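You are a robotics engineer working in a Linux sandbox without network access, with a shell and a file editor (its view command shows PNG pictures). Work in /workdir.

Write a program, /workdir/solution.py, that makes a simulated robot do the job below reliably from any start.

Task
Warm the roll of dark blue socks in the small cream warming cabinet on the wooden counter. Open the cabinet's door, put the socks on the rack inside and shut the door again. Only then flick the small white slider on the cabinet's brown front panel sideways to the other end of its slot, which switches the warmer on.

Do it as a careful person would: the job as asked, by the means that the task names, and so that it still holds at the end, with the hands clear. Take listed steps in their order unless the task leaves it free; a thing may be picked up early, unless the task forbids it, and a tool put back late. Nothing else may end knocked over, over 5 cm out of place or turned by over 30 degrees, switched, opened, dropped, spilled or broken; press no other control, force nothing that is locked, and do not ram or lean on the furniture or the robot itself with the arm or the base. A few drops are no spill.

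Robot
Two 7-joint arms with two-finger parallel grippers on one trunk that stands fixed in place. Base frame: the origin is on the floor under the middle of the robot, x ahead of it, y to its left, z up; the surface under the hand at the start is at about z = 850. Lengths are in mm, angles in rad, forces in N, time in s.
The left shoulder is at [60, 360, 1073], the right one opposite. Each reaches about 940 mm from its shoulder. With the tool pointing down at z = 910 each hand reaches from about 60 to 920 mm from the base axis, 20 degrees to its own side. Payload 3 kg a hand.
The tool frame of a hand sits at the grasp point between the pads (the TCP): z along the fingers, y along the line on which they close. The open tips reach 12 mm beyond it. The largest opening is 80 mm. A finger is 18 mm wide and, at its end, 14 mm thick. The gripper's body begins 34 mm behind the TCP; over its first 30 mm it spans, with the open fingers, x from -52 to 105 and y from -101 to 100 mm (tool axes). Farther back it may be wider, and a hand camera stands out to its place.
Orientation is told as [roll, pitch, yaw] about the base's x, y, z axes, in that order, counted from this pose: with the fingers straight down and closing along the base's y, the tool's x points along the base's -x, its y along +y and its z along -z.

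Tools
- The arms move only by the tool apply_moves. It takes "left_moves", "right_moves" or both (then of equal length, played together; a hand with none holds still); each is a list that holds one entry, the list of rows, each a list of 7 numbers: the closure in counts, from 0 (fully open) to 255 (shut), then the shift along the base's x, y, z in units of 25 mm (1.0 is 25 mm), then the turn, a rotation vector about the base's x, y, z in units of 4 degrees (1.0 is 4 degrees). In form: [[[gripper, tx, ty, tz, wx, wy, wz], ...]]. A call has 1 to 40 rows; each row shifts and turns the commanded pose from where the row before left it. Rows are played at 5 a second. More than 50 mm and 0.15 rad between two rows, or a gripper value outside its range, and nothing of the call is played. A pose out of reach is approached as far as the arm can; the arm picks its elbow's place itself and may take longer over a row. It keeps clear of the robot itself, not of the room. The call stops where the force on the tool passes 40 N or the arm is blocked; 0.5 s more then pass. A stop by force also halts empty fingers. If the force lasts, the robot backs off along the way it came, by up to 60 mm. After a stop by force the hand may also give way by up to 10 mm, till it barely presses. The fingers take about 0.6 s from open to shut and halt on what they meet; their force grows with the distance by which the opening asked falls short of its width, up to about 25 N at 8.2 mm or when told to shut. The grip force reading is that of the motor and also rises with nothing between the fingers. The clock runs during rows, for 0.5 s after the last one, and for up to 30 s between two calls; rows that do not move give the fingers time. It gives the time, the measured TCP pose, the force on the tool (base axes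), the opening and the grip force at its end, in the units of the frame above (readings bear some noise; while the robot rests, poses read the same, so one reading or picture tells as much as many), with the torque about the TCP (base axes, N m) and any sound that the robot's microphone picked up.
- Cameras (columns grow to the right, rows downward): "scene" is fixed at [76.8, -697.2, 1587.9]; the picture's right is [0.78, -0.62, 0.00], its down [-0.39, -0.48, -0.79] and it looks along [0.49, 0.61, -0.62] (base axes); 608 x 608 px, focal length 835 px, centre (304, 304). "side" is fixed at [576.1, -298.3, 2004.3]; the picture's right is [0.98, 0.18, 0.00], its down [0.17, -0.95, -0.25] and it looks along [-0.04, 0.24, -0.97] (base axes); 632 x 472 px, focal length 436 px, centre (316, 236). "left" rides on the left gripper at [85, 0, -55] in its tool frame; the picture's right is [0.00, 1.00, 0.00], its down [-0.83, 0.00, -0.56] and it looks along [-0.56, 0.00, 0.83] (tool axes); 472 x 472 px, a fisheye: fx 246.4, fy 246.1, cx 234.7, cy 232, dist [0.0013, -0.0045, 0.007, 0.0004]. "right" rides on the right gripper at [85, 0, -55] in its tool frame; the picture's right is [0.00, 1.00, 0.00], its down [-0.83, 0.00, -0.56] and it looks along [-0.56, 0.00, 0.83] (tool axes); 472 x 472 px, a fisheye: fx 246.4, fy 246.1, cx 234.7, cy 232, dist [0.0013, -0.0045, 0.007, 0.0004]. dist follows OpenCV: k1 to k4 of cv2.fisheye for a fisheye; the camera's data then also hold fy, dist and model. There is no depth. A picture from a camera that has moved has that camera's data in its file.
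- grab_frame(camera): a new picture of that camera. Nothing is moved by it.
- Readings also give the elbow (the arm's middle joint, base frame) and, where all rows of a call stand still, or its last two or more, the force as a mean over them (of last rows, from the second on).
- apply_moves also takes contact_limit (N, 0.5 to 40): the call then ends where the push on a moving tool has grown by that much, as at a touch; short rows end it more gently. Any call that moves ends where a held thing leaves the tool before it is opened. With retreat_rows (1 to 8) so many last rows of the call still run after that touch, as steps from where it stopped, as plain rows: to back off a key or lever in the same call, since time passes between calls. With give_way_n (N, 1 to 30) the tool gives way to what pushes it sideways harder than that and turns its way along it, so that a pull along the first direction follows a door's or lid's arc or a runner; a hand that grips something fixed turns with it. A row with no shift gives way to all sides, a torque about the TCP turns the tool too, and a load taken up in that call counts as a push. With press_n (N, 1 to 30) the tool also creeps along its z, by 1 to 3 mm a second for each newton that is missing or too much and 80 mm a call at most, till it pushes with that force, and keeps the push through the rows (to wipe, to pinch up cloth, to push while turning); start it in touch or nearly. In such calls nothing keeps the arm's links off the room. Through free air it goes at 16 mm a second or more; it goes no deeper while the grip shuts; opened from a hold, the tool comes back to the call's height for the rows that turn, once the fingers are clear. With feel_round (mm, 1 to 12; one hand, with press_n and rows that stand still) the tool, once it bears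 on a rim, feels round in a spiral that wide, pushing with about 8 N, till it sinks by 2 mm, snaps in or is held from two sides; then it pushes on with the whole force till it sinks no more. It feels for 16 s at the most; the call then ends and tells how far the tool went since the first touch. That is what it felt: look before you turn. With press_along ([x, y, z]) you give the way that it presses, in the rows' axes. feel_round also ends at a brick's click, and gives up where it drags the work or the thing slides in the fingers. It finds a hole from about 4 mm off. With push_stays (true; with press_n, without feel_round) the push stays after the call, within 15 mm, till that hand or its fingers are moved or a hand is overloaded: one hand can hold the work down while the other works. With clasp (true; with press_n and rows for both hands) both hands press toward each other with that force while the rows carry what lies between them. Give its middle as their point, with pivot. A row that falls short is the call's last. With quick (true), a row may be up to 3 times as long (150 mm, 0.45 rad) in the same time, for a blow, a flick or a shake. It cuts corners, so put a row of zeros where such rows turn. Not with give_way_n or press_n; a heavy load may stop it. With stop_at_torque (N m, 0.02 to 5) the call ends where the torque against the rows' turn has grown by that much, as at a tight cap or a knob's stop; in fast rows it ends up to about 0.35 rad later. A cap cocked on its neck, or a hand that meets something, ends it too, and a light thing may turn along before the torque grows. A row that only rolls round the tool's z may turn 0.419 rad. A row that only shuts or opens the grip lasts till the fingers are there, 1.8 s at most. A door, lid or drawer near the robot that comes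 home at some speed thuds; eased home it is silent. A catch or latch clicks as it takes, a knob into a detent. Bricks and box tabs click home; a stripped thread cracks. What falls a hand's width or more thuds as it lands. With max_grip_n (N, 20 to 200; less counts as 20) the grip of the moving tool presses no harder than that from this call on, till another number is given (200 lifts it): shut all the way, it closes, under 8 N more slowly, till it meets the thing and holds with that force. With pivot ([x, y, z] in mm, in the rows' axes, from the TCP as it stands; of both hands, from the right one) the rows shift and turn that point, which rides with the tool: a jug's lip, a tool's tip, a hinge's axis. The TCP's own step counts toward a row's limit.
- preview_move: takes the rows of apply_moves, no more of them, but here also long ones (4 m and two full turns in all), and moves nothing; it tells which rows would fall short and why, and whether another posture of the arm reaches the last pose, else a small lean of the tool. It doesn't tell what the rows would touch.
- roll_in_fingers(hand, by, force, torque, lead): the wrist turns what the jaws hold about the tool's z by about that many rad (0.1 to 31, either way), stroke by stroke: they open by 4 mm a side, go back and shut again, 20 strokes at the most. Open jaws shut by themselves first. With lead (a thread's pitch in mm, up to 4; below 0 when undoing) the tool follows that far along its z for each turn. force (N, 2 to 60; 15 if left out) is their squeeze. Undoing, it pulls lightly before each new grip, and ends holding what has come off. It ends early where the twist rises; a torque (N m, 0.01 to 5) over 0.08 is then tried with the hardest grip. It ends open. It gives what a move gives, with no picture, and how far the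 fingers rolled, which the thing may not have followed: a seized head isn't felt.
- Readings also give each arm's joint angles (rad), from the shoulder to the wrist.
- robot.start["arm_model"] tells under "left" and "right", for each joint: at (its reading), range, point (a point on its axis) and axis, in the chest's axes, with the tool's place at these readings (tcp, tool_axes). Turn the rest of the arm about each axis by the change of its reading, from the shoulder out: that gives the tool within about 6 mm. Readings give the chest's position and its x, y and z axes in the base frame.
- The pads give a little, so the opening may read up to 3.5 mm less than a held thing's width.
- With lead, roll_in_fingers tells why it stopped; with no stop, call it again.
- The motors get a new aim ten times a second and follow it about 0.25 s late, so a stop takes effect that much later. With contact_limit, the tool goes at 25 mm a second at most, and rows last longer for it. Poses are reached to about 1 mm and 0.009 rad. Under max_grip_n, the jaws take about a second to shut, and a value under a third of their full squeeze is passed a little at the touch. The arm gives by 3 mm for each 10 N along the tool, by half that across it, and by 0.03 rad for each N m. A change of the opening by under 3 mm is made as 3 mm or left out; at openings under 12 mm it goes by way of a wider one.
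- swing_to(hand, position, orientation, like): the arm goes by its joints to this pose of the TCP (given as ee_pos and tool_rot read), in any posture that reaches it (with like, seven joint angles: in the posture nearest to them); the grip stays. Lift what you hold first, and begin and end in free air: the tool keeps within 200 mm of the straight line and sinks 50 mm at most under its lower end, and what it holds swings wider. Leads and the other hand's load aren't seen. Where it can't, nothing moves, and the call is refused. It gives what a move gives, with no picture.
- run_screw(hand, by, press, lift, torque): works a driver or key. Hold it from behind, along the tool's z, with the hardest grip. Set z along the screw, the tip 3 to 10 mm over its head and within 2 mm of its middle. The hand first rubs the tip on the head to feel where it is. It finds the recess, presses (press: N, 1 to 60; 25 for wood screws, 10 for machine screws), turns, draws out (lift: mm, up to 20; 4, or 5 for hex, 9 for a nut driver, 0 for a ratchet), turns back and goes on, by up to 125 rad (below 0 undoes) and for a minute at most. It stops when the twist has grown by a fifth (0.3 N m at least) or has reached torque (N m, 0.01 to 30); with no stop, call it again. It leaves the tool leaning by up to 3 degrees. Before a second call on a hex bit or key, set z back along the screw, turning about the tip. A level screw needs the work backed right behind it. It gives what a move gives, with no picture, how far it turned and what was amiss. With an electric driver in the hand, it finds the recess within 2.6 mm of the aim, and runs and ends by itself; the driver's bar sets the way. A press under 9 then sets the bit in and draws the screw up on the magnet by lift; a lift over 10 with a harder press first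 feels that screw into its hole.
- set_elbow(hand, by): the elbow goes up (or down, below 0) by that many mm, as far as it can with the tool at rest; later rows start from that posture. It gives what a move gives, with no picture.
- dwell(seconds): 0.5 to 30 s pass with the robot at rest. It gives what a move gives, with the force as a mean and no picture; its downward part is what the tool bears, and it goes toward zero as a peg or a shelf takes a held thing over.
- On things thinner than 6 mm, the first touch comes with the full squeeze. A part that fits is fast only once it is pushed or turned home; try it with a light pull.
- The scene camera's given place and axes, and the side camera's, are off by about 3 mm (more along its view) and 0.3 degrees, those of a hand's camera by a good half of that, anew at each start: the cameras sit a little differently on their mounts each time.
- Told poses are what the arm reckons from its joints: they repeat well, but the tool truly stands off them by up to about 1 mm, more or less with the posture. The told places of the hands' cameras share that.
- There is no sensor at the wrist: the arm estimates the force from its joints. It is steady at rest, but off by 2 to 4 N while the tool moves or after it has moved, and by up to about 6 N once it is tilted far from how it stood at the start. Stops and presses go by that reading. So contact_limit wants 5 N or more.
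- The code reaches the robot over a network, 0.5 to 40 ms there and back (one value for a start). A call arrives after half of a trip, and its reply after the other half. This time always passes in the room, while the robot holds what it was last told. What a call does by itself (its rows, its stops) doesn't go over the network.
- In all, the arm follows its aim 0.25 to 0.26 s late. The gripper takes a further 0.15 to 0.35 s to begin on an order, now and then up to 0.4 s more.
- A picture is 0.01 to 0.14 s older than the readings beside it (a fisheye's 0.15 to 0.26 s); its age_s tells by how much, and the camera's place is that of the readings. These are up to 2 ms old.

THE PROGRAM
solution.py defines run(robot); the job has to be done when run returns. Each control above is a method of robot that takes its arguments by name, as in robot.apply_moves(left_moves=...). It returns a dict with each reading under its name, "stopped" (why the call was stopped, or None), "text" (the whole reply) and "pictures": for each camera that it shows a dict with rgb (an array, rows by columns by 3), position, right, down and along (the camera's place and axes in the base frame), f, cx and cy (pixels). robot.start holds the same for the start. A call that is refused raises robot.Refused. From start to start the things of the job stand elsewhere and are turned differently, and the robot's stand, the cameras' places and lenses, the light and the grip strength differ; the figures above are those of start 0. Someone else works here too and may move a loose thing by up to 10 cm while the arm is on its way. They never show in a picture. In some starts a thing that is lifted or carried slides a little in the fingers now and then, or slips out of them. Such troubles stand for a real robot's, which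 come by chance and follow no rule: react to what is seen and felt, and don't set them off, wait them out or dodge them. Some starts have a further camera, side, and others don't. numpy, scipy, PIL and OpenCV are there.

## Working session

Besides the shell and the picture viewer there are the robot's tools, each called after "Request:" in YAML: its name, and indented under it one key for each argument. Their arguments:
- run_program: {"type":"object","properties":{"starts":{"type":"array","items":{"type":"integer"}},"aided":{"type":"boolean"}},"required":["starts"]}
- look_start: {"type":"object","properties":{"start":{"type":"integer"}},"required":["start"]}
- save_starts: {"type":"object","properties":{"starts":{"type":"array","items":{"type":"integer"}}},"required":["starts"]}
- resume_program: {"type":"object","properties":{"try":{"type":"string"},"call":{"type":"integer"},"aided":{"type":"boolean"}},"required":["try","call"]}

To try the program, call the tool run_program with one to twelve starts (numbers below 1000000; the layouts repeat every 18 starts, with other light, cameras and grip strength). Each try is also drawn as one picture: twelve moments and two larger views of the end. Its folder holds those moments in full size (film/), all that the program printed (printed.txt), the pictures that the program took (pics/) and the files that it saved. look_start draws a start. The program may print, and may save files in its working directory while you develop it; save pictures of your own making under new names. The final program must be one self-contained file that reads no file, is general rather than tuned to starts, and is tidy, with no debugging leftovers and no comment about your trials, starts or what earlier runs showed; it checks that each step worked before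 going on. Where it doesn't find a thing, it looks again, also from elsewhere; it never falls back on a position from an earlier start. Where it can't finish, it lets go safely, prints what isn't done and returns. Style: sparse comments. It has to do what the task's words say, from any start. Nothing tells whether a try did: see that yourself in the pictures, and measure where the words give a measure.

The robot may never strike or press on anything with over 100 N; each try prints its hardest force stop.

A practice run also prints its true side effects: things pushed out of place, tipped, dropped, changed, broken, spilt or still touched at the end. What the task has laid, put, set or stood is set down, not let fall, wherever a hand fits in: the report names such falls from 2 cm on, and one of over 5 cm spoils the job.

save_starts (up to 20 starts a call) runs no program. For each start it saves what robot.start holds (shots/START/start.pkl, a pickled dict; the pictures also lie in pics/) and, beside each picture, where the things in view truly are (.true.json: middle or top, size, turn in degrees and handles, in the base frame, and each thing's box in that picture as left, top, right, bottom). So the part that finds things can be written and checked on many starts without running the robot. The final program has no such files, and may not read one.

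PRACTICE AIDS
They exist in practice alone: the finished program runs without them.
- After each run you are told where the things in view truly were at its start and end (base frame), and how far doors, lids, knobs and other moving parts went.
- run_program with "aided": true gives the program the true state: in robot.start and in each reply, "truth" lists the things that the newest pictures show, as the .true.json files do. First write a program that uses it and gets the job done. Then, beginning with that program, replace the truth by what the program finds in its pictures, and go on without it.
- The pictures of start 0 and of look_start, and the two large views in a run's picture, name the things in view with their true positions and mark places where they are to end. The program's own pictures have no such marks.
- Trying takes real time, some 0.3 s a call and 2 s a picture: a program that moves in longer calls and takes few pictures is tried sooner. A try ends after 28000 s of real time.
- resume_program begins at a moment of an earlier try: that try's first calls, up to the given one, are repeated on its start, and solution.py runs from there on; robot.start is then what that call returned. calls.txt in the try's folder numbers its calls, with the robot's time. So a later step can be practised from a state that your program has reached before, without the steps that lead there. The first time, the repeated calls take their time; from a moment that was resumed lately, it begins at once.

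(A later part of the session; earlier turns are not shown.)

```bash
cd /workdir; ls runs | tail -30; cat dev/t9.py; cat dev/common.py; cat dev/sub.py; grep -v "^ SW" runs/011_start17/log.txt | cut -c1-230 | head -120
```

```text
002_start0
003_start0
004_start0
007_start0
008_start1
008_start2
008_start3
008_start4
008_start5
008_start6
009_start2
010_start4
010_start5
010_start6
010_start7
010_start8
010_start9
011_start10
011_start11
011_start12
011_start13
011_start14
011_start15
011_start16
011_start17
exec(open('/workdir/dev/common.py').read())
cams=sys.argv[3].split(',') if len(sys.argv)>3 else None
def err(f,cab): return np.r_[cab.from_base(f.to_base(HANDLE))[:2]-HANDLE[:2],np.degrees(wrap(f.yaw-cab.yaw))].round(1)
for i in range(int(sys.argv[1]),int(sys.argv[2])):
    S,th=load(i); cab=Frame(*true_frame(th)); t=time.time(); V=list(start_views(S,cams).values())
    fs=locate_cabinet(V); t1=time.time()
    r=[fit_cabinet(V,f,0,(25,14,8,4,3),0.06) for f in fs]
    b=max(r,key=lambda x:x[2])
    print(i,err(fs[0],cab),err(b[0],cab),[(x[2],round(float(x[3]),2)) for x in r],'%.1f %.1f'%(t1-t,time.time()-t1),flush=True)
import time, sys, os
for f in sorted(os.listdir('/workdir/src')):
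    if f[1] == '_' and f.endswith('.py'): exec(open(f'/workdir/src/{f}').read())
exec(open('/workdir/dev/util.py').read())
def start_views(S, cams=None):
    arms = {h: Arm(S, h) for h in HANDS}
    C = np.concatenate([arms[h].spheres(np.array(S[h + '_joint angles']), S[h + '_opening'])[0] for h in HANDS])
    Rr = np.concatenate([arms[h].radii for h in HANDS])
    return {n: View(p, C, Rr) for n, p in S['pictures'].items() if cams is None or n in cams}
def load_look(d, n):
    L = pickle.load(open(f'/workdir/runs/{d}/look{n:02d}.pkl', 'rb'))
    return L, {k: View(p, L['centres'], L['radii']) for k, p in L['pictures'].items()}
exec(open('/workdir/src/dev.py').read())
print = builtins.print
def sub(path, old, new, count=1):
    s = open(path).read()
    assert s.count(old) >= 1, (path, old)
    open(path, 'w').write(s.replace(old, new, count))
def cut(path, start, end, new):
    s = open(path).read()
    a = s.index(start); b = s.index(end, a) if end else len(s)
    open(path, 'w').write(s[:a] + new + s[b:])
A, B, C, D, E, F, G, H, I = ('/workdir/src/' + n + '.py' for n in ('a_geom', 'b_plan', 'c_route', 'd_paths', 'e_view', 'f_cabinet', 'g_socks', 'h_body', 'i_job'))
STEP find the cabinet
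FIT survey [968.  -75.6] -42.2 door 0.0 110 0.35 err [19.5 -8.8] 2.83 door 0.0
  l play5 t 6.8 [544.2, 157.5, 1224.1] F [1.0, -0.1, -1.4] op 80.0 0.1  door 0.0 sw 0.0 socks [506.0, -328.0, 880.0] -62.0 0 
  r play5 t 11.2 [445.6, -354.7, 1239.8] F [1.5, -0.1, 0.3] op 80.0 0.0  door 0.0 sw 0.0 socks [506.0, -328.0, 880.0] -62.0 0 
LOOK 1 () 12.2
FIT survey [966.6 -71.7] -41.46 door 0.0 126 0.37 err [19.4 -7.2] 3.57 door 0.0
  l play10 t 16.9 [544.8, 158.1, 1223.9] F [0.9, -1.0, 0.3] op 80.0 0.0  door 0.0 sw 0.0 socks [506.0, -328.0, 880.0] -62.0 0 
  r play10 t 19.4 [445.6, -354.7, 1240.2] F [0.0, -0.2, -0.5] op 80.0 0.1  door 0.0 sw 0.0 socks [506.0, -328.0, 880.0] -62.0 0 
LOOK 2 () 20.5
FIT survey [946.1 -77.5] -36.4 door 0.0 84 0.31 err [ 32.9 -26.1] 8.63 door 0.0
  l play20 t 27.6 [544.9, 158.2, 1224.1] F [-1.1, -0.9, -0.7] op 80.0 0.1  door 0.0 sw 0.0 socks [506.0, -328.0, 880.0] -62.0 0 
  r play20 t 32.1 [445.3, -354.4, 1239.7] F [-0.5, 0.6, -1.0] op 80.0 0.1  door 0.0 sw 0.0 socks [506.0, -328.0, 880.0] -62.0 0 
LOOK 3 () 33.2
FIT survey [968.2 -64.3] -45.03 door 0.0 293 0.9 err [-1.7  0.6] 0.0 door 0.0
SOCKS (array([-143., -516.,  880.]), 162, 0) 1.0 err [-1.8  1.3 -0. ] -1
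STEP open the door
PLAN handle ('left', (0, 50, 60, False), 1.0, '[ 0.54  0.85  0.26  1.45  0.18 -0.19 -0.38]')
REST right [140. 121.  80. 134.  88. 132.  96.  57.  19.]
  l play3 t 42.1 [544.8, 158.2, 1224.1] F [-1.1, -0.8, -0.3] op 34.6 0.0  door 0.0 sw 0.0 socks [506.0, -328.0, 880.0] -62.0 0 
ROUTE left 42 2
  l swing 0.01 2 t 43.5 [654.2, 11.9, 1157.7] F [-1.9, -0.2, -0.2] op 34.6 0.1  door 0.0 sw 0.0 socks [506.0, -328.0, 880.0] -62.0 0 
  l swing 0.02 2 t 45.1 [707.6, -115.5, 1084.5] F [-1.9, 0.5, -1.7] op 34.6 0.0  door 0.0 sw 0.0 socks [506.0, -328.0, 880.0] -62.0 0 
  l swing 0.05 5 t 46.6 [714.3, -192.8, 1003.8] F [-1.3, 1.4, -1.5] op 34.6 0.0  door 0.0 sw 0.0 socks [506.0, -328.0, 880.0] -62.0 0 
LOOK 4 ('left',) 47.6
FIT refit [965.6 -61.5] -45.02 door 0.0 47 0.98 err [-5.6  0.7] 0.01 door 0.0
FOLLOW 0.82
  l play1 t 48.6 [710.6, -190.8, 1003.5] F [0.6, -0.1, -2.4] op 34.6 0.0  door 0.0 sw 0.0 socks [506.0, -328.0, 880.0] -62.0 0 
  l play4 t 51.7 [750.1, -230.4, 970.8] F [-0.6, 1.0, -1.9] op 34.6 0.0  door 0.0 sw 0.0 socks [506.0, -328.0, 880.0] -62.0 0 
  l play3 t 53.3 [750.5, -230.0, 970.6] F [1.3, 1.3, -1.9] op 9.9 41.1  door 0.0 sw 0.0 socks [506.0, -328.0, 880.0] -62.0 0 
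  l play9 t 55.6 [732.4, -203.5, 970.6] F [2.9, -0.3, -1.6] op 9.9 41.0  door 6.8 sw 0.0 socks [506.0, -328.0, 880.0] -62.0 0 
  l play6 t 60.1 [698.1, -111.7, 970.8] F [5.2, -0.3, -2.5] op 9.9 41.0  door 27.6 sw 0.0 socks [506.0, -328.0, 880.0] -62.0 0 
  l play6 t 64.5 [698.0, -14.3, 970.9] F [6.4, -3.8, -1.3] op 9.9 41.0  door 48.0 sw 0.0 socks [506.0, -328.0, 880.0] -62.0 0 
  l play6 t 69.0 [732.8, 79.3, 970.8] F [-1.0, -1.9, -1.5] op 9.9 41.3  door 68.9 sw 0.0 socks [506.0, -328.0, 880.0] -62.0 0 
  l play6 t 73.5 [796.8, 153.0, 971.1] F [-4.2, 0.2, -0.9] op 9.9 40.9  door 89.2 sw 0.0 socks [506.0, -328.0, 880.0] -62.0 0 
  l play3 t 75.0 [797.5, 152.8, 970.7] F [-1.7, 0.6, -1.5] op 33.9 0.0  door 89.3 sw 0.0 socks [506.0, -328.0, 880.0] -62.0 0 
  l play3 t 76.2 [792.5, 204.6, 1000.7] F [-1.3, -0.7, -1.4] op 33.9 0.1  door 89.3 sw 0.0 socks [506.0, -328.0, 880.0] -62.0 0 
STEP put the socks on the rack
LOOK 5 () 77.2
SOCKS (array([-138., -517.,  880.]), 163, 0) 1.0 err [-0.9  1.  -0. ] 0
PLAN socks ('right', (1, 12, -190, -140, 100), 0.73, '[ 0.16 -0.15  0.37  2.6  -1.04  1.06 -0.81]')
REST left [140. 116.  61. 117.  69. 117. 114. 117. 114.]
ROUTE right 42 2
  r swing 0.01 1 t 83.4 [468.3, -351.4, 1142.7] F [-0.1, -1.4, 2.3] op 80.0 0.1  door 89.3 sw 0.0 socks [506.0, -328.0, 880.0] -62.0 0 
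  r swing 0.03 2 t 84.8 [480.6, -321.1, 1059.5] F [-0.5, -3.1, 2.8] op 80.0 0.0  door 89.3 sw 0.0 socks [506.0, -328.0, 880.0] -62.0 0 
  r swing 0.03 1 t 86.2 [468.6, -263.3, 974.8] F [-1.3, -1.6, 3.0] op 80.0 0.1  door 89.3 sw 0.0 socks [506.0, -328.0, 880.0] -62.0 0 
LOOK 6 ('right',) 87.2
SOCKS (array([-136., -519.,  880.]), 162, 0) 1.0 err [ 1.8 -0.7 -0.1] -1
FOLLOW 0.73
  r play4 t 90.0 [477.4, -284.6, 938.5] F [-1.4, -1.6, 2.6] op 80.0 0.1  door 89.3 sw 0.0 socks [506.0, -328.0, 880.0] -62.0 0 
LOOK 7 ('right',) 91.0
SOCKS (array([-137., -519.,  880.]), 162, 0) 1.0 err [ 1.1 -1.  -0.1] -1
FOLLOW 0.73
  r play5 t 94.7 [489.4, -309.4, 882.7] F [-0.9, -1.1, 3.1] op 80.0 0.0  door 89.3 sw 0.0 socks [505.0, -330.0, 880.0] -62.0 1 
LOOK 8 ('right',) 95.7
STILL 1.0
  r play3 t 97.0 [489.7, -309.0, 883.0] F [-0.8, -0.8, 2.8] op 49.0 36.4  door 89.3 sw 0.0 socks [503.0, -336.0, 880.0] -63.0 0 ['stopped in row 3 (right hand): the held thing left the tool; the commanded pose is now the measured 
  r play5 t 99.0 [489.6, -308.4, 923.0] F [-0.9, -1.4, 0.2] op 37.4 38.6  door 89.3 sw 0.0 socks [504.0, -336.0, 919.0] -63.0 1 
LOOK 9 ('right',) 100.1
  r play33 t 107.3 [743.9, -116.7, 922.6] F [-2.4, -1.4, 0.5] op 37.8 38.6  door 89.3 sw 0.0 socks [770.0, -134.0, 917.0] -33.0 3 
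LOOK 10 ('right',) 108.4
  r play14 t 117.0 [914.0, -217.4, 922.9] F [-2.5, 0.0, -0.6] op 37.8 38.4  door 89.3 sw 0.0 socks [940.0, -235.0, 917.0] -33.0 3 
LOOK 11 ('right',) 118.0
  r play4 t 119.7 [915.0, -217.8, 914.4] F [0.1, -1.2, 2.7] op 37.8 38.8  door 89.3 sw 0.0 socks [941.0, -235.0, 909.0] -33.0 3 ["stopped in row 4 (right hand): the force on the tool changed by as much as was asked; the commanded 
  r play3 t 121.2 [915.0, -217.7, 914.0] F [-1.2, -0.2, 1.4] op 79.4 0.0  door 89.3 sw 0.0 socks [941.0, -234.0, 908.0] -33.0 0 
  r play15 t 130.1 [744.0, -115.8, 922.7] F [-1.1, -0.7, 0.8] op 79.4 0.1  door 89.3 sw 0.0 socks [941.0, -234.0, 908.0] -33.0 0 
LOOK 12 () 131.1
SOCKS (array([ 103., -146.,  908.]), -167, 0) 1.0 err [-2.7 -1.3 -0.1] 1
STEP shut the door
PLAN handle ('left', (50, -10, 60, False), 1.0, '[-0.84  1.35  1.4   1.47 -0.32  0.91 -1.34]')
REST right [-100.  122.   67.  121.   74.  120.   83.   45.    5.]
ROUTE right 42 2
  r swing 0.01 0 t 136.2 [693.8, -217.0, 1063.7] F [-1.8, -0.5, 0.1] op 79.4 0.0  door 89.3 sw 0.0 socks [941.0, -234.0, 908.0] -33.0 0 
  r swing 0.05 2 t 137.6 [586.6, -277.1, 1157.8] F [1.0, -0.6, 1.5] op 79.4 0.1  door 89.3 sw 0.0 socks [941.0, -234.0, 908.0] -33.0 0 
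  r swing 0.01 1 t 139.0 [461.0, -278.7, 1218.9] F [1.0, 0.2, 0.0] op 79.4 0.0  door 89.3 sw 0.0 socks [941.0, -234.0, 908.0] -33.0 0 
ROUTE left 42 2
  l swing 0.01 2 t 139.8 [791.7, 209.6, 1004.0] F [0.6, -1.2, -2.6] op 33.9 0.1  door 89.3 sw 0.0 socks [941.0, -234.0, 908.0] -33.0 0 
FOLLOW 1.1
  l play1 t 140.5 [791.7, 208.9, 1003.5] F [0.2, -1.1, -2.2] op 33.9 0.1  door 89.3 sw 0.0 socks [941.0, -234.0, 908.0] -33.0 0 
  l play4 t 143.7 [797.0, 153.3, 970.3] F [-0.3, 1.5, -0.8] op 33.9 0.1  door 89.3 sw 0.0 socks [941.0, -234.0, 908.0] -33.0 0 
  l play3 t 145.4 [796.5, 152.2, 970.2] F [-0.6, 0.5, -0.4] op 9.9 41.1  door 89.2 sw 0.0 socks [941.0, -234.0, 908.0] -33.0 0 
  l play6 t 149.9 [732.3, 78.2, 970.1] F [2.7, 0.7, -0.5] op 9.9 40.6  door 68.6 sw 0.0 socks [941.0, -234.0, 908.0] -33.0 0 
  l play6 t 154.3 [698.4, -13.9, 970.2] F [2.1, 1.7, -1.8] op 9.9 40.5  door 48.0 sw 0.0 socks [941.0, -234.0, 908.0] -33.0 0 
  l play6 t 158.8 [699.0, -111.8, 970.2] F [-1.1, 1.9, -2.1] op 9.9 41.3  door 27.5 sw 0.0 socks [941.0, -234.0, 908.0] -33.0 0 
  l play6 t 163.4 [734.4, -204.1, 970.3] F [-1.2, 1.3, -2.8] op 9.9 40.8  door 6.7 sw 0.0 socks [941.0, -234.0, 908.0] -33.0 0 
  l play7 t 165.3 [748.4, -225.3, 970.4] F [-0.2, 4.3, -3.4] op 9.9 40.5  door 1.4 sw 0.0 socks [941.0, -234.0, 908.0] -33.0 0 
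  l play1 t 166.1 [750.8, -228.8, 970.2] F [0.5, 1.2, -1.7] op 9.9 41.1  door 0.5 sw 0.0 socks [941.0, -234.0, 908.0] -33.0 0 ['heard: click']
  l play3 t 167.4 [750.2, -228.4, 970.2] F [-1.4, 0.3, -2.3] op 33.9 0.0  door 0.0 sw 0.0 socks [941.0, -234.0, 908.0] -33.0 0 
  l play4 t 168.7 [721.0, -186.4, 999.8] F [0.1, -0.7, -3.2] op 33.9 0.1  door 0.0 sw 0.0 socks [941.0, -234.0, 908.0] -33.0 0 
LOOK 13 () 169.7
SUPPORT 123.0 -3.0
DOOR 0.0
STEP switch the warmer on
PLAN slider ('right', (5, 62, True), 1.0, '[ 0.34  0.22 -0.    2.17 -1.59  0.86 -0.88]')
REST left [-62. 121.  65. 121.  73. 120. 116. 118. 115.]
ROUTE left 42 2
  l swing 0.01 1 t 173.6 [694.4, -75.9, 1079.3] F [-0.1, -0.5, -1.3] op 33.9 0.1  door 0.0 sw 0.0 
  l swing 0.10 1 t 175.1 [620.5, 110.9, 1164.1] F [0.1, -2.2, -1.1] op 33.9 0.0  door 0.0 sw 0.0 
  l swing 0.01 1 t 176.6 [460.7, 278.3, 1218.5] F [0.4, -0.2, 0.8] op 33.9 0.1  door 0.0 sw 0.0 
  r play3 t 178.5 [460.8, -278.6, 1218.7] F [1.3, 0.3, 1.2] op 30.4 0.1  door 0.0 sw 0.0 
ROUTE right 42 3
  r swing 0.02 2 t 179.8 [525.7, -320.1, 1154.4] F [-0.5, 0.5, 1.0] op 30.4 0.0  door 0.0 sw 0.0 
  r swing 0.07 2 t 181.2 [583.7, -325.9, 1095.1] F [-2.4, -2.0, 3.2] op 30.4 0.1  door 0.0 sw 0.0 
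  r swing 0.09 1 t 182.4 [636.2, -298.8, 1052.5] F [-0.9, -1.1, 2.8] op 30.4 0.2  door 0.0 sw 0.0 
  r swing 0.01 2 t 183.7 [668.3, -252.9, 989.9] F [-0.8, -1.3, 2.5] op 30.4 0.0  door 0.0 sw 0.0 
LOOK 14 ('right',) 184.7
FIT refit [969.9 -67.5] -44.99 door 0.0 58 0.95 err [ 1.8 -0.4] 0.04 door 0.0
KNOB -342.25
FOLLOW 1.18
  r play1 t 185.8 [672.2, -260.2, 990.3] F [-0.7, -1.5, 2.4] op 30.4 0.1  door 0.0 sw 0.0 
  r play4 t 188.7 [713.5, -295.0, 962.2] F [-2.6, -0.9, 0.9] op 30.4 0.0  door 0.0 sw 0.0 
  r play3 t 189.8 [706.2, -301.0, 962.4] F [3.0, 0.3, 0.6] op 31.0 1.4  door 0.0 sw 0.3 
  r play1 t 190.5 [703.6, -303.6, 962.3] F [4.5, 2.7, 2.8] op 31.0 2.8  door 0.0 sw 3.8 
  r play2 t 191.4 [700.2, -307.0, 962.6] F [2.3, 2.0, 0.8] op 30.7 1.3  door 0.0 sw 8.7 
  r play1 t 192.2 [697.9, -309.8, 962.0] F [-1.6, 0.4, 0.2] op 30.4 0.0  door 0.0 sw 14.0 ['heard: click']
  r play1 t 192.9 [701.4, -305.9, 962.1] F [-2.0, -1.7, 1.4] op 30.4 0.1  door 0.0 sw 14.0 
  r play4 t 194.2 [661.4, -271.4, 989.5] F [-1.8, -1.0, -0.1] op 30.4 0.1  door 0.0 sw 14.0 
LOOK 15 ('right',) 195.2
FIT refit [969.4 -67.5] -44.97 door 0.0 55 0.92 err [ 1.6 -0.8] 0.05 door 0.0
KNOB -356.5
Done: the socks are on the rack, the door is shut and the warmer is on.
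```

```bash
cd /workdir; export OMP_NUM_THREADS=1; (python3 dev/t9.py 0 54 scene,left,right > /tmp/a.txt &  python3 dev/t9.py 0 54 > /tmp/b.txt; wait); paste -d'\n' /tmp/a.txt /tmp/b.txt | cut -c1-170; cat dev/util.py
```

```text
0 [-1.  6.  0.] [0.4 2.9 0. ] [(199, 0.79), (198, 0.79), (200, 0.79)] 1.9 0.5
0 [-1.  5.  0.] [-0.1  2.5  0. ] [(290, 0.84), (291, 0.84), (102, 0.34)] 2.3 0.6
1 [11.   8.7 -1. ] [ 4.5  4.8 -5.4] [(136, 0.58), (135, 0.57), (139, 0.6)] 1.6 0.3
1 [10.2  9.4 -1. ] [-0.2  2.   0.2] [(227, 0.66), (227, 0.66), (217, 0.63)] 2.3 0.7
2 [ 0.3  1.  -1. ] [-0.3 -0.2  0. ] [(278, 0.93), (278, 0.93), (279, 0.93)] 1.3 0.5
2 [ 1.1  1.7 -1. ] [ 0.5  0.1 -0.1] [(379, 0.94), (381, 0.94), (124, 0.33)] 2.2 0.6
3 [ 5.3 13.1 -2. ] [0.9 2.5 0. ] [(256, 0.95), (256, 0.95), (256, 0.95)] 1.9 0.5
3 [0. 6. 0.] [0.8 2.7 0.1] [(358, 0.95), (358, 0.95), (358, 0.95)] 1.8 0.3
4 [10.3  0.5  1. ] [ 0.2 -1.8 -0. ] [(207, 0.91), (207, 0.91), (66, 0.31)] 1.8 0.5
4 [10.3  0.5  1. ] [-0.8 -1.  -0. ] [(298, 0.89), (298, 0.89), (306, 0.92)] 1.8 0.3
5 [5. 0. 0.] [-0.6 -2.8  0. ] [(193, 0.71), (194, 0.72), (193, 0.71)] 1.8 0.5
5 [ -7.4 -34.7  -4. ] [-4.3 -6.7 -0.5] [(184, 0.6), (146, 0.48), (76, 0.24)] 1.5 0.5
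6 [ 5. -6.  0.] [ 2.8  0.2 -0.3] [(200, 0.93), (205, 0.96), (204, 0.95)] 1.6 0.5
6 [ 5. -6.  0.] [ 2.7 -0.1  0. ] [(212, 0.85), (210, 0.84), (214, 0.85)] 1.5 0.4
7 [0. 6. 0.] [-0.8  1.3 -0.3] [(222, 0.85), (220, 0.84), (220, 0.84)] 1.6 0.3
7 [-1. 11.  0.] [-1.3  1.  -0.2] [(252, 0.85), (251, 0.84), (73, 0.24)] 1.6 0.4
8 [ 6. -7.  0.] [-1.3 -0.4  0.1] [(242, 0.92), (237, 0.9), (246, 0.94)] 1.6 0.5
8 [ 6. -7.  0.] [-0.8 -0.2  0.1] [(340, 0.92), (330, 0.9), (339, 0.92)] 1.8 0.6
9 [-1.  0.  0.] [ 0.2  3.2 -0.1] [(249, 0.92), (247, 0.91), (251, 0.93)] 1.7 0.5
9 [-1.  0.  0.] [ 0.1  3.5 -0.2] [(336, 0.9), (337, 0.9), (334, 0.89)] 2.3 0.5
10 [-1.  5.  0.] [-2.3 -0.3  0.2] [(258, 0.98), (258, 0.98), (258, 0.98)] 1.8 0.4
10 [-0.7  7.1 -2. ] [-1.9 -0.   0.1] [(359, 0.97), (359, 0.97), (359, 0.97)] 1.9 0.6
11 [-1.7  7.1 -2. ] [-0.3 -0.4 -0.2] [(221, 0.97), (221, 0.97), (221, 0.97)] 1.7 0.5
11 [-1. -1.  0.] [-0.7 -0.1 -0.3] [(321, 0.96), (321, 0.96), (323, 0.96)] 2.2 0.6
12 [28.6  8.3 -4. ] [-0.5 -0.5  0.1] [(198, 0.72), (198, 0.72), (198, 0.73)] 1.8 0.6
12 [28.6  8.3 -4. ] [-0.1 -0.4 -0.1] [(234, 0.76), (234, 0.76), (233, 0.76)] 2.2 0.7
13 [ 6.   8.5 -3. ] [ 1.5 -0.3 -0.4] [(175, 0.99), (175, 0.99), (175, 0.99)] 1.8 0.4
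13 [-1.8  7.3 -1. ] [ 0.6 -0.3 -0.2] [(249, 0.88), (249, 0.88), (85, 0.3)] 2.2 0.6
14 [12. -7.  0.] [ 1.3  1.4 -0.9] [(155, 0.68), (160, 0.7), (57, 0.26)] 1.7 0.5
14 [18.8 -8.1  2. ] [ 0.9  1.  -0.7] [(179, 0.69), (66, 0.26), (36, 0.2)] 2.1 0.6
15 [-1. -7.  0.] [-1.5  0.3 -0. ] [(223, 0.82), (223, 0.82), (13, 0.09)] 1.6 0.5
15 [-1. -7.  0.] [-1.6  0.1 -0. ] [(253, 0.83), (253, 0.83), (20, 0.1)] 2.1 0.6
16 [0. 6. 0.] [ 0.  -0.9 -0.2] [(225, 0.85), (225, 0.85), (225, 0.85)] 1.3 0.3
16 [6. 6. 0.] [ 0.3 -0.7 -0.3] [(259, 0.86), (259, 0.86), (259, 0.86)] 2.1 0.6
17 [11.7 -0.9  1. ] [-1.8 -0.3 -0.2] [(231, 0.96), (95, 0.39), (55, 0.23)] 1.6 0.4
17 [32.9 -3.3 -1. ] [19.3 -8.8  2.8] [(110, 0.35), (77, 0.24), (67, 0.22)] 2.1 0.7
18 [6. 5. 0.] [-3.2 -2.7  0. ] [(201, 0.75), (201, 0.75), (199, 0.74)] 1.5 0.5
18 [6. 5. 0.] [-2.2 -2.4 -0. ] [(288, 0.77), (289, 0.77), (290, 0.77)] 2.1 0.4
19 [ 6.7 -4.4  1. ] [ 0.5 -1.9 -0.6] [(244, 0.85), (244, 0.85), (191, 0.67)] 1.7 0.5
19 [15.2 -4.4  1. ] [ 1.3 -1.4 -0.7] [(343, 0.88), (343, 0.88), (256, 0.65)] 2.2 0.6
20 [-6.7 -7.5 -1. ] [-2.1 -0.9 -0.1] [(235, 0.94), (235, 0.94), (235, 0.94)] 1.8 0.4
20 [-4.6  6.4 -3. ] [-0.6  0.1 -0.2] [(328, 0.92), (327, 0.92), (331, 0.93)] 2.4 0.5
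21 [-1. -2.  0.] [ 0.2 -1.4  0.2] [(172, 0.92), (172, 0.92), (28, 0.16)] 1.9 0.5
21 [-1. -2.  0.] [-0.5 -1.3  0.4] [(251, 0.9), (251, 0.9), (75, 0.31)] 2.0 0.4
22 [ 29.5 -10.8   5. ] [-1.4 -0.5  0. ] [(179, 0.98), (53, 0.28), (14, 0.09)] 1.9 0.6
22 [ 30.2 -10.1   5. ] [-1.6 -0.2 -0.1] [(209, 0.96), (66, 0.32), (16, 0.08)] 2.2 0.6
23 [ 0. -1.  0.] [ 1.1 -0.3 -0. ] [(221, 0.92), (221, 0.92), (221, 0.92)] 1.6 0.5
23 [5. 5. 0.] [ 0.  -0.9  0. ] [(313, 0.9), (314, 0.91), (314, 0.91)] 2.3 0.6
24 [-1. -7.  0.] [-1.8 -2.6 -0.2] [(204, 0.9), (204, 0.9), (208, 0.91)] 1.9 0.5
24 [ 5.3  1.1 -2. ] [-1.5 -2.5 -0.2] [(229, 0.87), (231, 0.88), (52, 0.22)] 2.0 0.6
25 [ 0. -1.  0.] [-0.1 -1.5 -0.4] [(247, 0.92), (254, 0.95), (256, 0.96)] 1.6 0.3
25 [ 18.8 -14.1   2. ] [-0.  -1.5 -0.2] [(287, 0.94), (289, 0.95), (284, 0.93)] 2.2 0.5
26 [-7.  6.  0.] [-1.5  0.9  0.2] [(215, 0.9), (214, 0.89), (219, 0.92)] 1.3 0.5
26 [-1.  0.  0.] [-1.6  1.7  0.2] [(320, 0.94), (320, 0.94), (161, 0.48)] 2.0 0.6
27 [6. 0. 0.] [ 1.2  1.2 -0.1] [(253, 0.93), (251, 0.92), (255, 0.93)] 1.8 0.4
27 [6. 0. 0.] [ 1.   1.3 -0.1] [(358, 0.94), (359, 0.95), (358, 0.94)] 2.2 0.4
28 [-1. -7.  0.] [-1.6 -1.3  0.2] [(182, 0.82), (181, 0.82), (181, 0.81)] 1.6 0.3
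28 [ 0. -6.  0.] [-1.7 -1.3  0.4] [(215, 0.83), (214, 0.83), (215, 0.83)] 2.0 0.6
29 [-1.  0.  0.] [-0.9 -0.7 -0.5] [(189, 0.94), (189, 0.94), (190, 0.95)] 1.8 0.4
29 [-1.  6.  0.] [-1.1 -0.6 -0. ] [(278, 0.92), (280, 0.92), (275, 0.91)] 2.1 0.5
30 [ 4.3 -4.9 -2. ] [-2.4 -1.1 -0.1] [(166, 0.79), (166, 0.79), (101, 0.48)] 1.8 0.6
30 [-1. -6.  0.] [-1.4 -0.4  0. ] [(270, 0.85), (270, 0.85), (270, 0.85)] 2.1 0.5
31 [-6.   2.1 -3. ] [-3.4 -0.4 -0.1] [(151, 0.75), (148, 0.73), (154, 0.76)] 1.9 0.6
31 [20.9 -7.2  1. ] [-2.5 -0.3  0.1] [(175, 0.57), (175, 0.57), (79, 0.26)] 2.2 0.6
32 [-7. -1.  0.] [-4.1 -0.4 -0.4] [(245, 0.94), (246, 0.94), (244, 0.94)] 1.6 0.4
32 [-1.7  1.1 -2. ] [-4.2  0.  -0.3] [(304, 0.95), (304, 0.95), (304, 0.95)] 2.1 0.5
33 [ 5.3  7.1 -2. ] [1.1 0.5 0. ] [(191, 0.97), (111, 0.99), (191, 0.97)] 1.5 0.4
33 [6. 5. 0.] [0.4 0.2 0. ] [(255, 0.97), (214, 0.96), (255, 0.97)] 2.1 0.5
34 [6. 6. 0.] [-0.7  1.2  0.3] [(206, 0.75), (204, 0.74), (209, 0.76)] 1.5 0.5
34 [6. 6. 0.] [-0.3  1.3  0.2] [(303, 0.79), (304, 0.8), (305, 0.8)] 2.2 0.5
35 [ 1.8 -0.9  1. ] [-1.5 -2.2  0.3] [(177, 0.94), (177, 0.94), (82, 0.34)] 1.7 0.4
35 [ 1.8 -0.9  1. ] [-1.1 -1.5  0.1] [(284, 0.97), (284, 0.97), (278, 0.95)] 2.1 0.5
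36 [-1. -7.  0.] [-1.5 -2.3 -0. ] [(267, 0.94), (267, 0.94), (267, 0.94)] 1.8 0.3
36 [-1. -7.  0.] [-2.  -2.1 -0. ] [(370, 0.95), (370, 0.95), (369, 0.95)] 2.4 0.5
37 [ 2.5 -0.2  1. ] [ 3.8  0.5 -0.2] [(225, 0.97), (225, 0.97), (89, 0.41)] 1.8 0.4
37 [ 2.5 -0.2  1. ] [3.4 0.7 0.1] [(324, 0.95), (324, 0.95), (116, 0.36)] 2.2 0.6
38 [-2.5 -3.7  1. ] [ 1.   0.8 -0. ] [(243, 0.88), (243, 0.88), (235, 0.86)] 1.8 0.5
38 [ 1.1  0.3 -1. ] [ 2.5  1.6 -0.2] [(340, 0.89), (340, 0.89), (341, 0.9)] 2.2 0.5
39 [-1. 11.  0.] [-0.2  1.4  0.1] [(227, 0.97), (227, 0.97), (226, 0.97)] 1.8 0.4
39 [5. 6. 0.] [-0.   1.4 -0.1] [(330, 0.97), (330, 0.97), (331, 0.97)] 2.1 0.5
40 [ -2.5 -10.4  -1. ] [ 0.3 -1.4  0.1] [(172, 0.8), (120, 0.59), (32, 0.15)] 1.8 0.5
40 [11.  -7.2  1. ] [ 2.  -1.   0.4] [(288, 0.89), (288, 0.89), (113, 0.32)] 2.4 0.6
41 [-1.  6.  0.] [-1.2 -1.   0.1] [(207, 0.87), (209, 0.88), (206, 0.87)] 1.7 0.5
41 [-0.7  6.1 -2. ] [-1.2 -1.5 -0.1] [(307, 0.89), (307, 0.89), (307, 0.89)] 2.1 0.5
42 [0. 0. 0.] [0.1 3.1 0.1] [(191, 0.83), (194, 0.85), (189, 0.83)] 1.8 0.5
42 [ 6. -1.  0.] [-0.   3.   0.1] [(186, 0.72), (191, 0.74), (94, 0.38)] 2.1 0.5
43 [-1.7  0.1 -2. ] [-0.3 -2.8 -0.1] [(223, 0.93), (223, 0.93), (84, 0.36)] 1.7 0.5
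43 [-0.7  0.1 -2. ] [ 0.4 -1.2 -0. ] [(216, 0.91), (215, 0.9), (216, 0.91)] 2.1 0.6
44 [-1.  0.  0.] [-0.7  0.5  0.3] [(228, 0.89), (225, 0.88), (222, 0.86)] 1.7 0.4
44 [-1.  0.  0.] [-0.1  0.6  0.1] [(255, 0.79), (262, 0.81), (251, 0.78)] 2.3 0.5
45 [-1.7  6.1 -2. ] [-0.2 -1.9  0.1] [(213, 0.78), (213, 0.78), (214, 0.78)] 1.7 0.4
45 [-1.  5.  0.] [-0.4 -1.8  0. ] [(317, 0.83), (314, 0.83), (316, 0.83)] 2.2 0.5
46 [-2.4  8.3 -4. ] [ 0.7 -0.6 -0.3] [(160, 0.69), (160, 0.69), (60, 0.25)] 1.8 0.6
46 [-1.7 13.1 -2. ] [ 0.2 -0.  -0.2] [(260, 0.77), (260, 0.77), (260, 0.77)] 2.1 0.5
47 [-1.  6.  0.] [-0.9  0.1  0. ] [(221, 0.96), (221, 0.96), (221, 0.96)] 1.9 0.4
47 [-1.  6.  0.] [-1.1  0.3  0.1] [(323, 0.96), (323, 0.96), (323, 0.96)] 2.0 0.4
48 [0. 6. 0.] [2.6 1.2 0.2] [(157, 0.81), (157, 0.81), (157, 0.81)] 1.7 0.5
48 [-1.  6.  0.] [2.3 1.7 0.1] [(252, 0.86), (253, 0.86), (254, 0.87)] 2.1 0.5
49 [-0.3 -3.   1. ] [-0.4  0.6  0.2] [(160, 0.98), (160, 0.98), (44, 0.26)] 1.8 0.5
49 [-0.3 -3.   1. ] [-0.8  0.8  0.2] [(261, 0.96), (261, 0.96), (260, 0.96)] 2.1 0.4
50 [12.8 -3.1  2. ] [-1.  -1.2  0.3] [(166, 0.76), (167, 0.77), (162, 0.74)] 1.7 0.5
50 [0. 5. 0.] [-0.7 -1.   0.2] [(263, 0.82), (265, 0.83), (260, 0.81)] 2.2 0.5
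51 [-1.7  6.1 -2. ] [-3.  -0.7 -0.3] [(177, 0.87), (178, 0.88), (178, 0.87)] 1.9 0.5
51 [-1.7  6.1 -2. ] [-2.5 -0.6 -0.3] [(205, 0.86), (206, 0.86), (205, 0.86)] 2.2 0.5
52 [ 6.8 -1.1  2. ] [-1.3 -1.6 -0.2] [(216, 0.83), (219, 0.84), (214, 0.82)] 1.8 0.5
52 [ 5.8 -2.1  2. ] [-1.3 -1.6 -0.2] [(247, 0.83), (250, 0.84), (170, 0.58)] 2.1 0.5
53 [ 1.8  9.4 -1. ] [ 1.9 -0.8 -0.1] [(240, 0.94), (247, 0.97), (241, 0.95)] 1.8 0.5
53 [ 1.8  9.4 -1. ] [ 1.5 -1.   0.3] [(310, 0.95), (310, 0.95), (310, 0.95)] 2.1 0.5
import json, glob, pickle, numpy as np, cv2
from PIL import Image
np.set_printoptions(precision=3, suppress=True, linewidth=170)
def load(i):
    S = pickle.load(open(f'/workdir/shots/{i}/start.pkl','rb'))
    th = {}
    for f in glob.glob(f'/workdir/shots/{i}/pics/*.true.json'):
        for t in json.load(open(f))['things']: th[t['name']] = t
    return S, th
def true_frame(th):
    d = th['towel warmer door']; ax = th['towel warmer switch']['axis']
    yaw = np.radians(round(np.degrees(np.arctan2(ax[1], ax[0])) + 90))
    return np.array([d['pivot'][0], d['pivot'][1], yaw])
def c2b(f, P):
    c, s = np.cos(f[2]), np.sin(f[2]); P = np.asarray(P, float)
    return np.stack([f[0] + c * P[..., 0] - s * P[..., 1], f[1] + s * P[..., 0] + c * P[..., 1], P[..., 2]], -1)
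def b2c(f, P):
    c, s = np.cos(f[2]), np.sin(f[2]); P = np.asarray(P, float); x = P[..., 0] - f[0]; y = P[..., 1] - f[1]
    return np.stack([c * x + s * y, -s * x + c * y, P[..., 2]], -1)
def proj(c, P):
    d = np.asarray(P, float) - c['position']
    x, y, z = d @ c['right'], d @ c['down'], d @ c['along']
    if c.get('model') == 'fisheye':
        r = np.hypot(x, y) + 1e-9; t = np.arctan2(r, z); k = c['dist']
        td = t * (1 + k[0] * t**2 + k[1] * t**4 + k[2] * t**6 + k[3] * t**8)
        return np.stack([c['cx'] + c['f'] * td * x / r, c['cy'] + c['fy'] * td * y / r], -1)
    z = np.where(z > 1, z, np.nan)
    return np.stack([c['cx'] + c['f'] * x / z, c['cy'] + c['f'] * y / z], -1)
def ray(c, u, v):
    x = (u - c['cx']) / c['f']; y = (v - c['cy']) / c.get('fy', c['f'])
    if c.get('model') == 'fisheye':
        td = np.hypot(x, y); t = td; k = c['dist']
        for _ in range(8): t = td / (1 + k[0] * t**2 + k[1] * t**4 + k[2] * t**6 + k[3] * t**8)
        d = np.array([np.sin(t) * x / td, np.sin(t) * y / td, np.cos(t)])
    else: d = np.array([x, y, 1.0])
    d = d[0] * c['right'] + d[1] * c['down'] + d[2] * c['along']
    return d / np.linalg.norm(d)
def tri(obs):
    A = np.zeros((3, 3)); b = np.zeros(3)
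    for o, d in obs:
        M = np.eye(3) - np.outer(d, d); A += M; b += M @ o
    p = np.linalg.solve(A, b)
    return p, [round(float(np.linalg.norm(np.cross(p - o, d))), 1) for o, d in obs]
def box_edges(lo, hi):
    E = []
    for a in range(3):
        b, c = (a + 1) % 3, (a + 2) % 3
        for i in (lo, hi):
            for j in (lo, hi):
                p = np.zeros(3); p[b] = i[b]; p[c] = j[c]; q = p.copy(); p[a] = lo[a]; q[a] = hi[a]; E.append((p, q))
    return E
def draw(im, c, edges, col, s=1):
    for p, q in edges:
        uv = proj(c, np.linspace(p, q, 40))
        ok = np.isfinite(uv).all(1) & (np.abs(uv) < 3000).all(1)
        if ok.sum() > 1: cv2.polylines(im, [np.round(((uv[ok] + .5) * s - .5) * 16).astype(np.int32)], False, col, 1, cv2.LINE_AA, 4)
def up(c, s):
    return cv2.resize(np.ascontiguousarray(c['rgb']), None, fx=s, fy=s, interpolation=cv2.INTER_CUBIC)
def save(name, ims, cols=None):
    cols = cols or len(ims); h = max(i.shape[0] for i in ims); w = max(i.shape[1] for i in ims)
    W = np.zeros((h * ((len(ims) + cols - 1) // cols), w * cols, 3), np.uint8)
    for k, i in enumerate(ims): W[k // cols * h:k // cols * h + i.shape[0], k % cols * w:k % cols * w + i.shape[1]] = i
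    Image.fromarray(W).save(f'/workdir/pics/{name}.png')
```

```bash
cd /workdir; for d in runs/007* runs/008* runs/009* runs/010* runs/011*; do f=$d/log.txt; [ -f $f ] || f=$d/printed.txt; echo -n "$d: "; grep -o "socks \[[^]]*\] [-0-9.]*" $f | uniq | head -4 | tr '\n' '|'; echo; done; ls runs/011_start17; cat runs/011_start17/printed.txt | tail -20
```

```text
runs/007_start0: socks [643.0, -358.0, 880.0] 108.0|socks [649.0, -362.0, 880.0] 108.0|socks [649.0, -362.0, 919.0] 108.0|socks [643.0, 11.0, 880.0] -178.0|
runs/008_start1: socks [650.0, -482.0, 880.0] -10.0|socks [650.0, -484.0, 880.0] -10.0|socks [651.0, -488.0, 880.0] -10.0|socks [655.0, -492.0, 881.0] -10.0|
runs/008_start2: socks [495.0, -585.0, 880.0] -60.0|socks [494.0, -593.0, 881.0] -61.0|socks [494.0, -594.0, 919.0] -61.0|socks [753.0, -374.0, 916.0] -45.0|
runs/008_start3: socks [789.0, -261.0, 880.0] -140.0|socks [785.0, -258.0, 880.0] -139.0|socks [786.0, -258.0, 894.0] -139.0|socks [635.0, -210.0, 874.0] -152.0|
runs/008_start4: socks [852.0, -389.0, 880.0] -171.0|socks [858.0, -386.0, 880.0] -169.0|socks [858.0, -386.0, 920.0] -169.0|socks [715.0, -233.0, 882.0] -135.0|
runs/008_start5: socks [695.0, -196.0, 880.0] -21.0|
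runs/008_start6: socks [610.0, -255.0, 880.0] 105.0|socks [611.0, -256.0, 880.0] 105.0|socks [613.0, -256.0, 880.0] 104.0|socks [613.0, -257.0, 880.0] 104.0|
runs/009_start2: socks [495.0, -585.0, 880.0] -60.0|
runs/010_start4: socks [852.0, -389.0, 880.0] -171.0|socks [857.0, -385.0, 880.0] -169.0|socks [857.0, -386.0, 919.0] -169.0|socks [614.0, -124.0, 919.0] -135.0|
runs/010_start5: socks [695.0, -196.0, 880.0] -21.0|socks [700.0, -203.0, 880.0] -24.0|socks [700.0, -203.0, 920.0] -24.0|socks [647.0, 121.0, 920.0] 12.0|
runs/010_start6: socks [610.0, -255.0, 880.0] 105.0|socks [712.0, -225.0, 880.0] 85.0|socks [706.0, -225.0, 881.0] 85.0|socks [716.0, -226.0, 880.0] 85.0|
runs/010_start7: socks [742.0, -179.0, 880.0] 110.0|socks [744.0, -178.0, 880.0] 110.0|socks [748.0, -176.0, 880.0] 111.0|socks [748.0, -176.0, 894.0] 111.0|
runs/010_start8: socks [627.0, 54.0, 880.0] 34.0|socks [633.0, 54.0, 880.0] 35.0|socks [633.0, 54.0, 920.0] 35.0|socks [595.0, 401.0, 920.0] 24.0|
runs/010_start9: socks [792.0, -312.0, 880.0] -26.0|socks [792.0, -313.0, 880.0] -26.0|socks [794.0, -319.0, 880.0] -26.0|socks [794.0, -319.0, 920.0] -26.0|
runs/011_start10: socks [649.0, -233.0, 880.0] -24.0|socks [653.0, -239.0, 880.0] -23.0|socks [653.0, -239.0, 919.0] -23.0|socks [649.0, 125.0, 919.0] 0.0|
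runs/011_start11: socks [707.0, -96.0, 880.0] -65.0|socks [706.0, -100.0, 880.0] -62.0|socks [706.0, -99.0, 919.0] -62.0|socks [743.0, 218.0, 919.0] -12.0|
runs/011_start12: socks [600.0, -190.0, 880.0] -91.0|socks [598.0, -194.0, 880.0] -93.0|socks [598.0, -194.0, 920.0] -93.0|socks [647.0, 175.0, 920.0] -12.0|
runs/011_start13: socks [658.0, 450.0, 880.0] -54.0|socks [654.0, 453.0, 880.0] -60.0|socks [652.0, 453.0, 919.0] -59.0|socks [331.0, 726.0, 919.0] -111.0|
runs/011_start14: socks [576.0, 78.0, 880.0] 34.0|socks [580.0, 77.0, 880.0] 30.0|socks [581.0, 77.0, 920.0] 30.0|socks [593.0, 428.0, 920.0] 24.0|
runs/011_start15: socks [618.0, -335.0, 880.0] 150.0|socks [622.0, -335.0, 880.0] 150.0|socks [622.0, -335.0, 920.0] 150.0|socks [644.0, 22.0, 916.0] -168.0|
runs/011_start16: socks [710.0, -316.0, 880.0] 10.0|socks [711.0, -317.0, 880.0] 11.0|socks [717.0, -317.0, 880.0] 16.0|socks [718.0, -317.0, 919.0] 16.0|
runs/011_start17: socks [506.0, -328.0, 880.0] -62.0|socks [505.0, -330.0, 880.0] -62.0|socks [503.0, -336.0, 880.0] -63.0|socks [504.0, -336.0, 919.0] -63.0|
calls.txt
film
film.png
log.txt
look01.pkl
look02.pkl
look03.pkl
look04.pkl
look05.pkl
look06.pkl
look07.pkl
look08.pkl
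look09.pkl
look10.pkl
look11.pkl
look12.pkl
look13.pkl
look14.pkl
look15.pkl
pics
printed.txt
solution.py
Done: the socks are on the rack, the door is shut and the warmer is on.
```

```bash
cd /workdir; grep -v "^ SW" runs/010_start6/log.txt | cut -c1-210 | head -90
```

```text
grep: runs/010_start6/log.txt: No such file or directory
```

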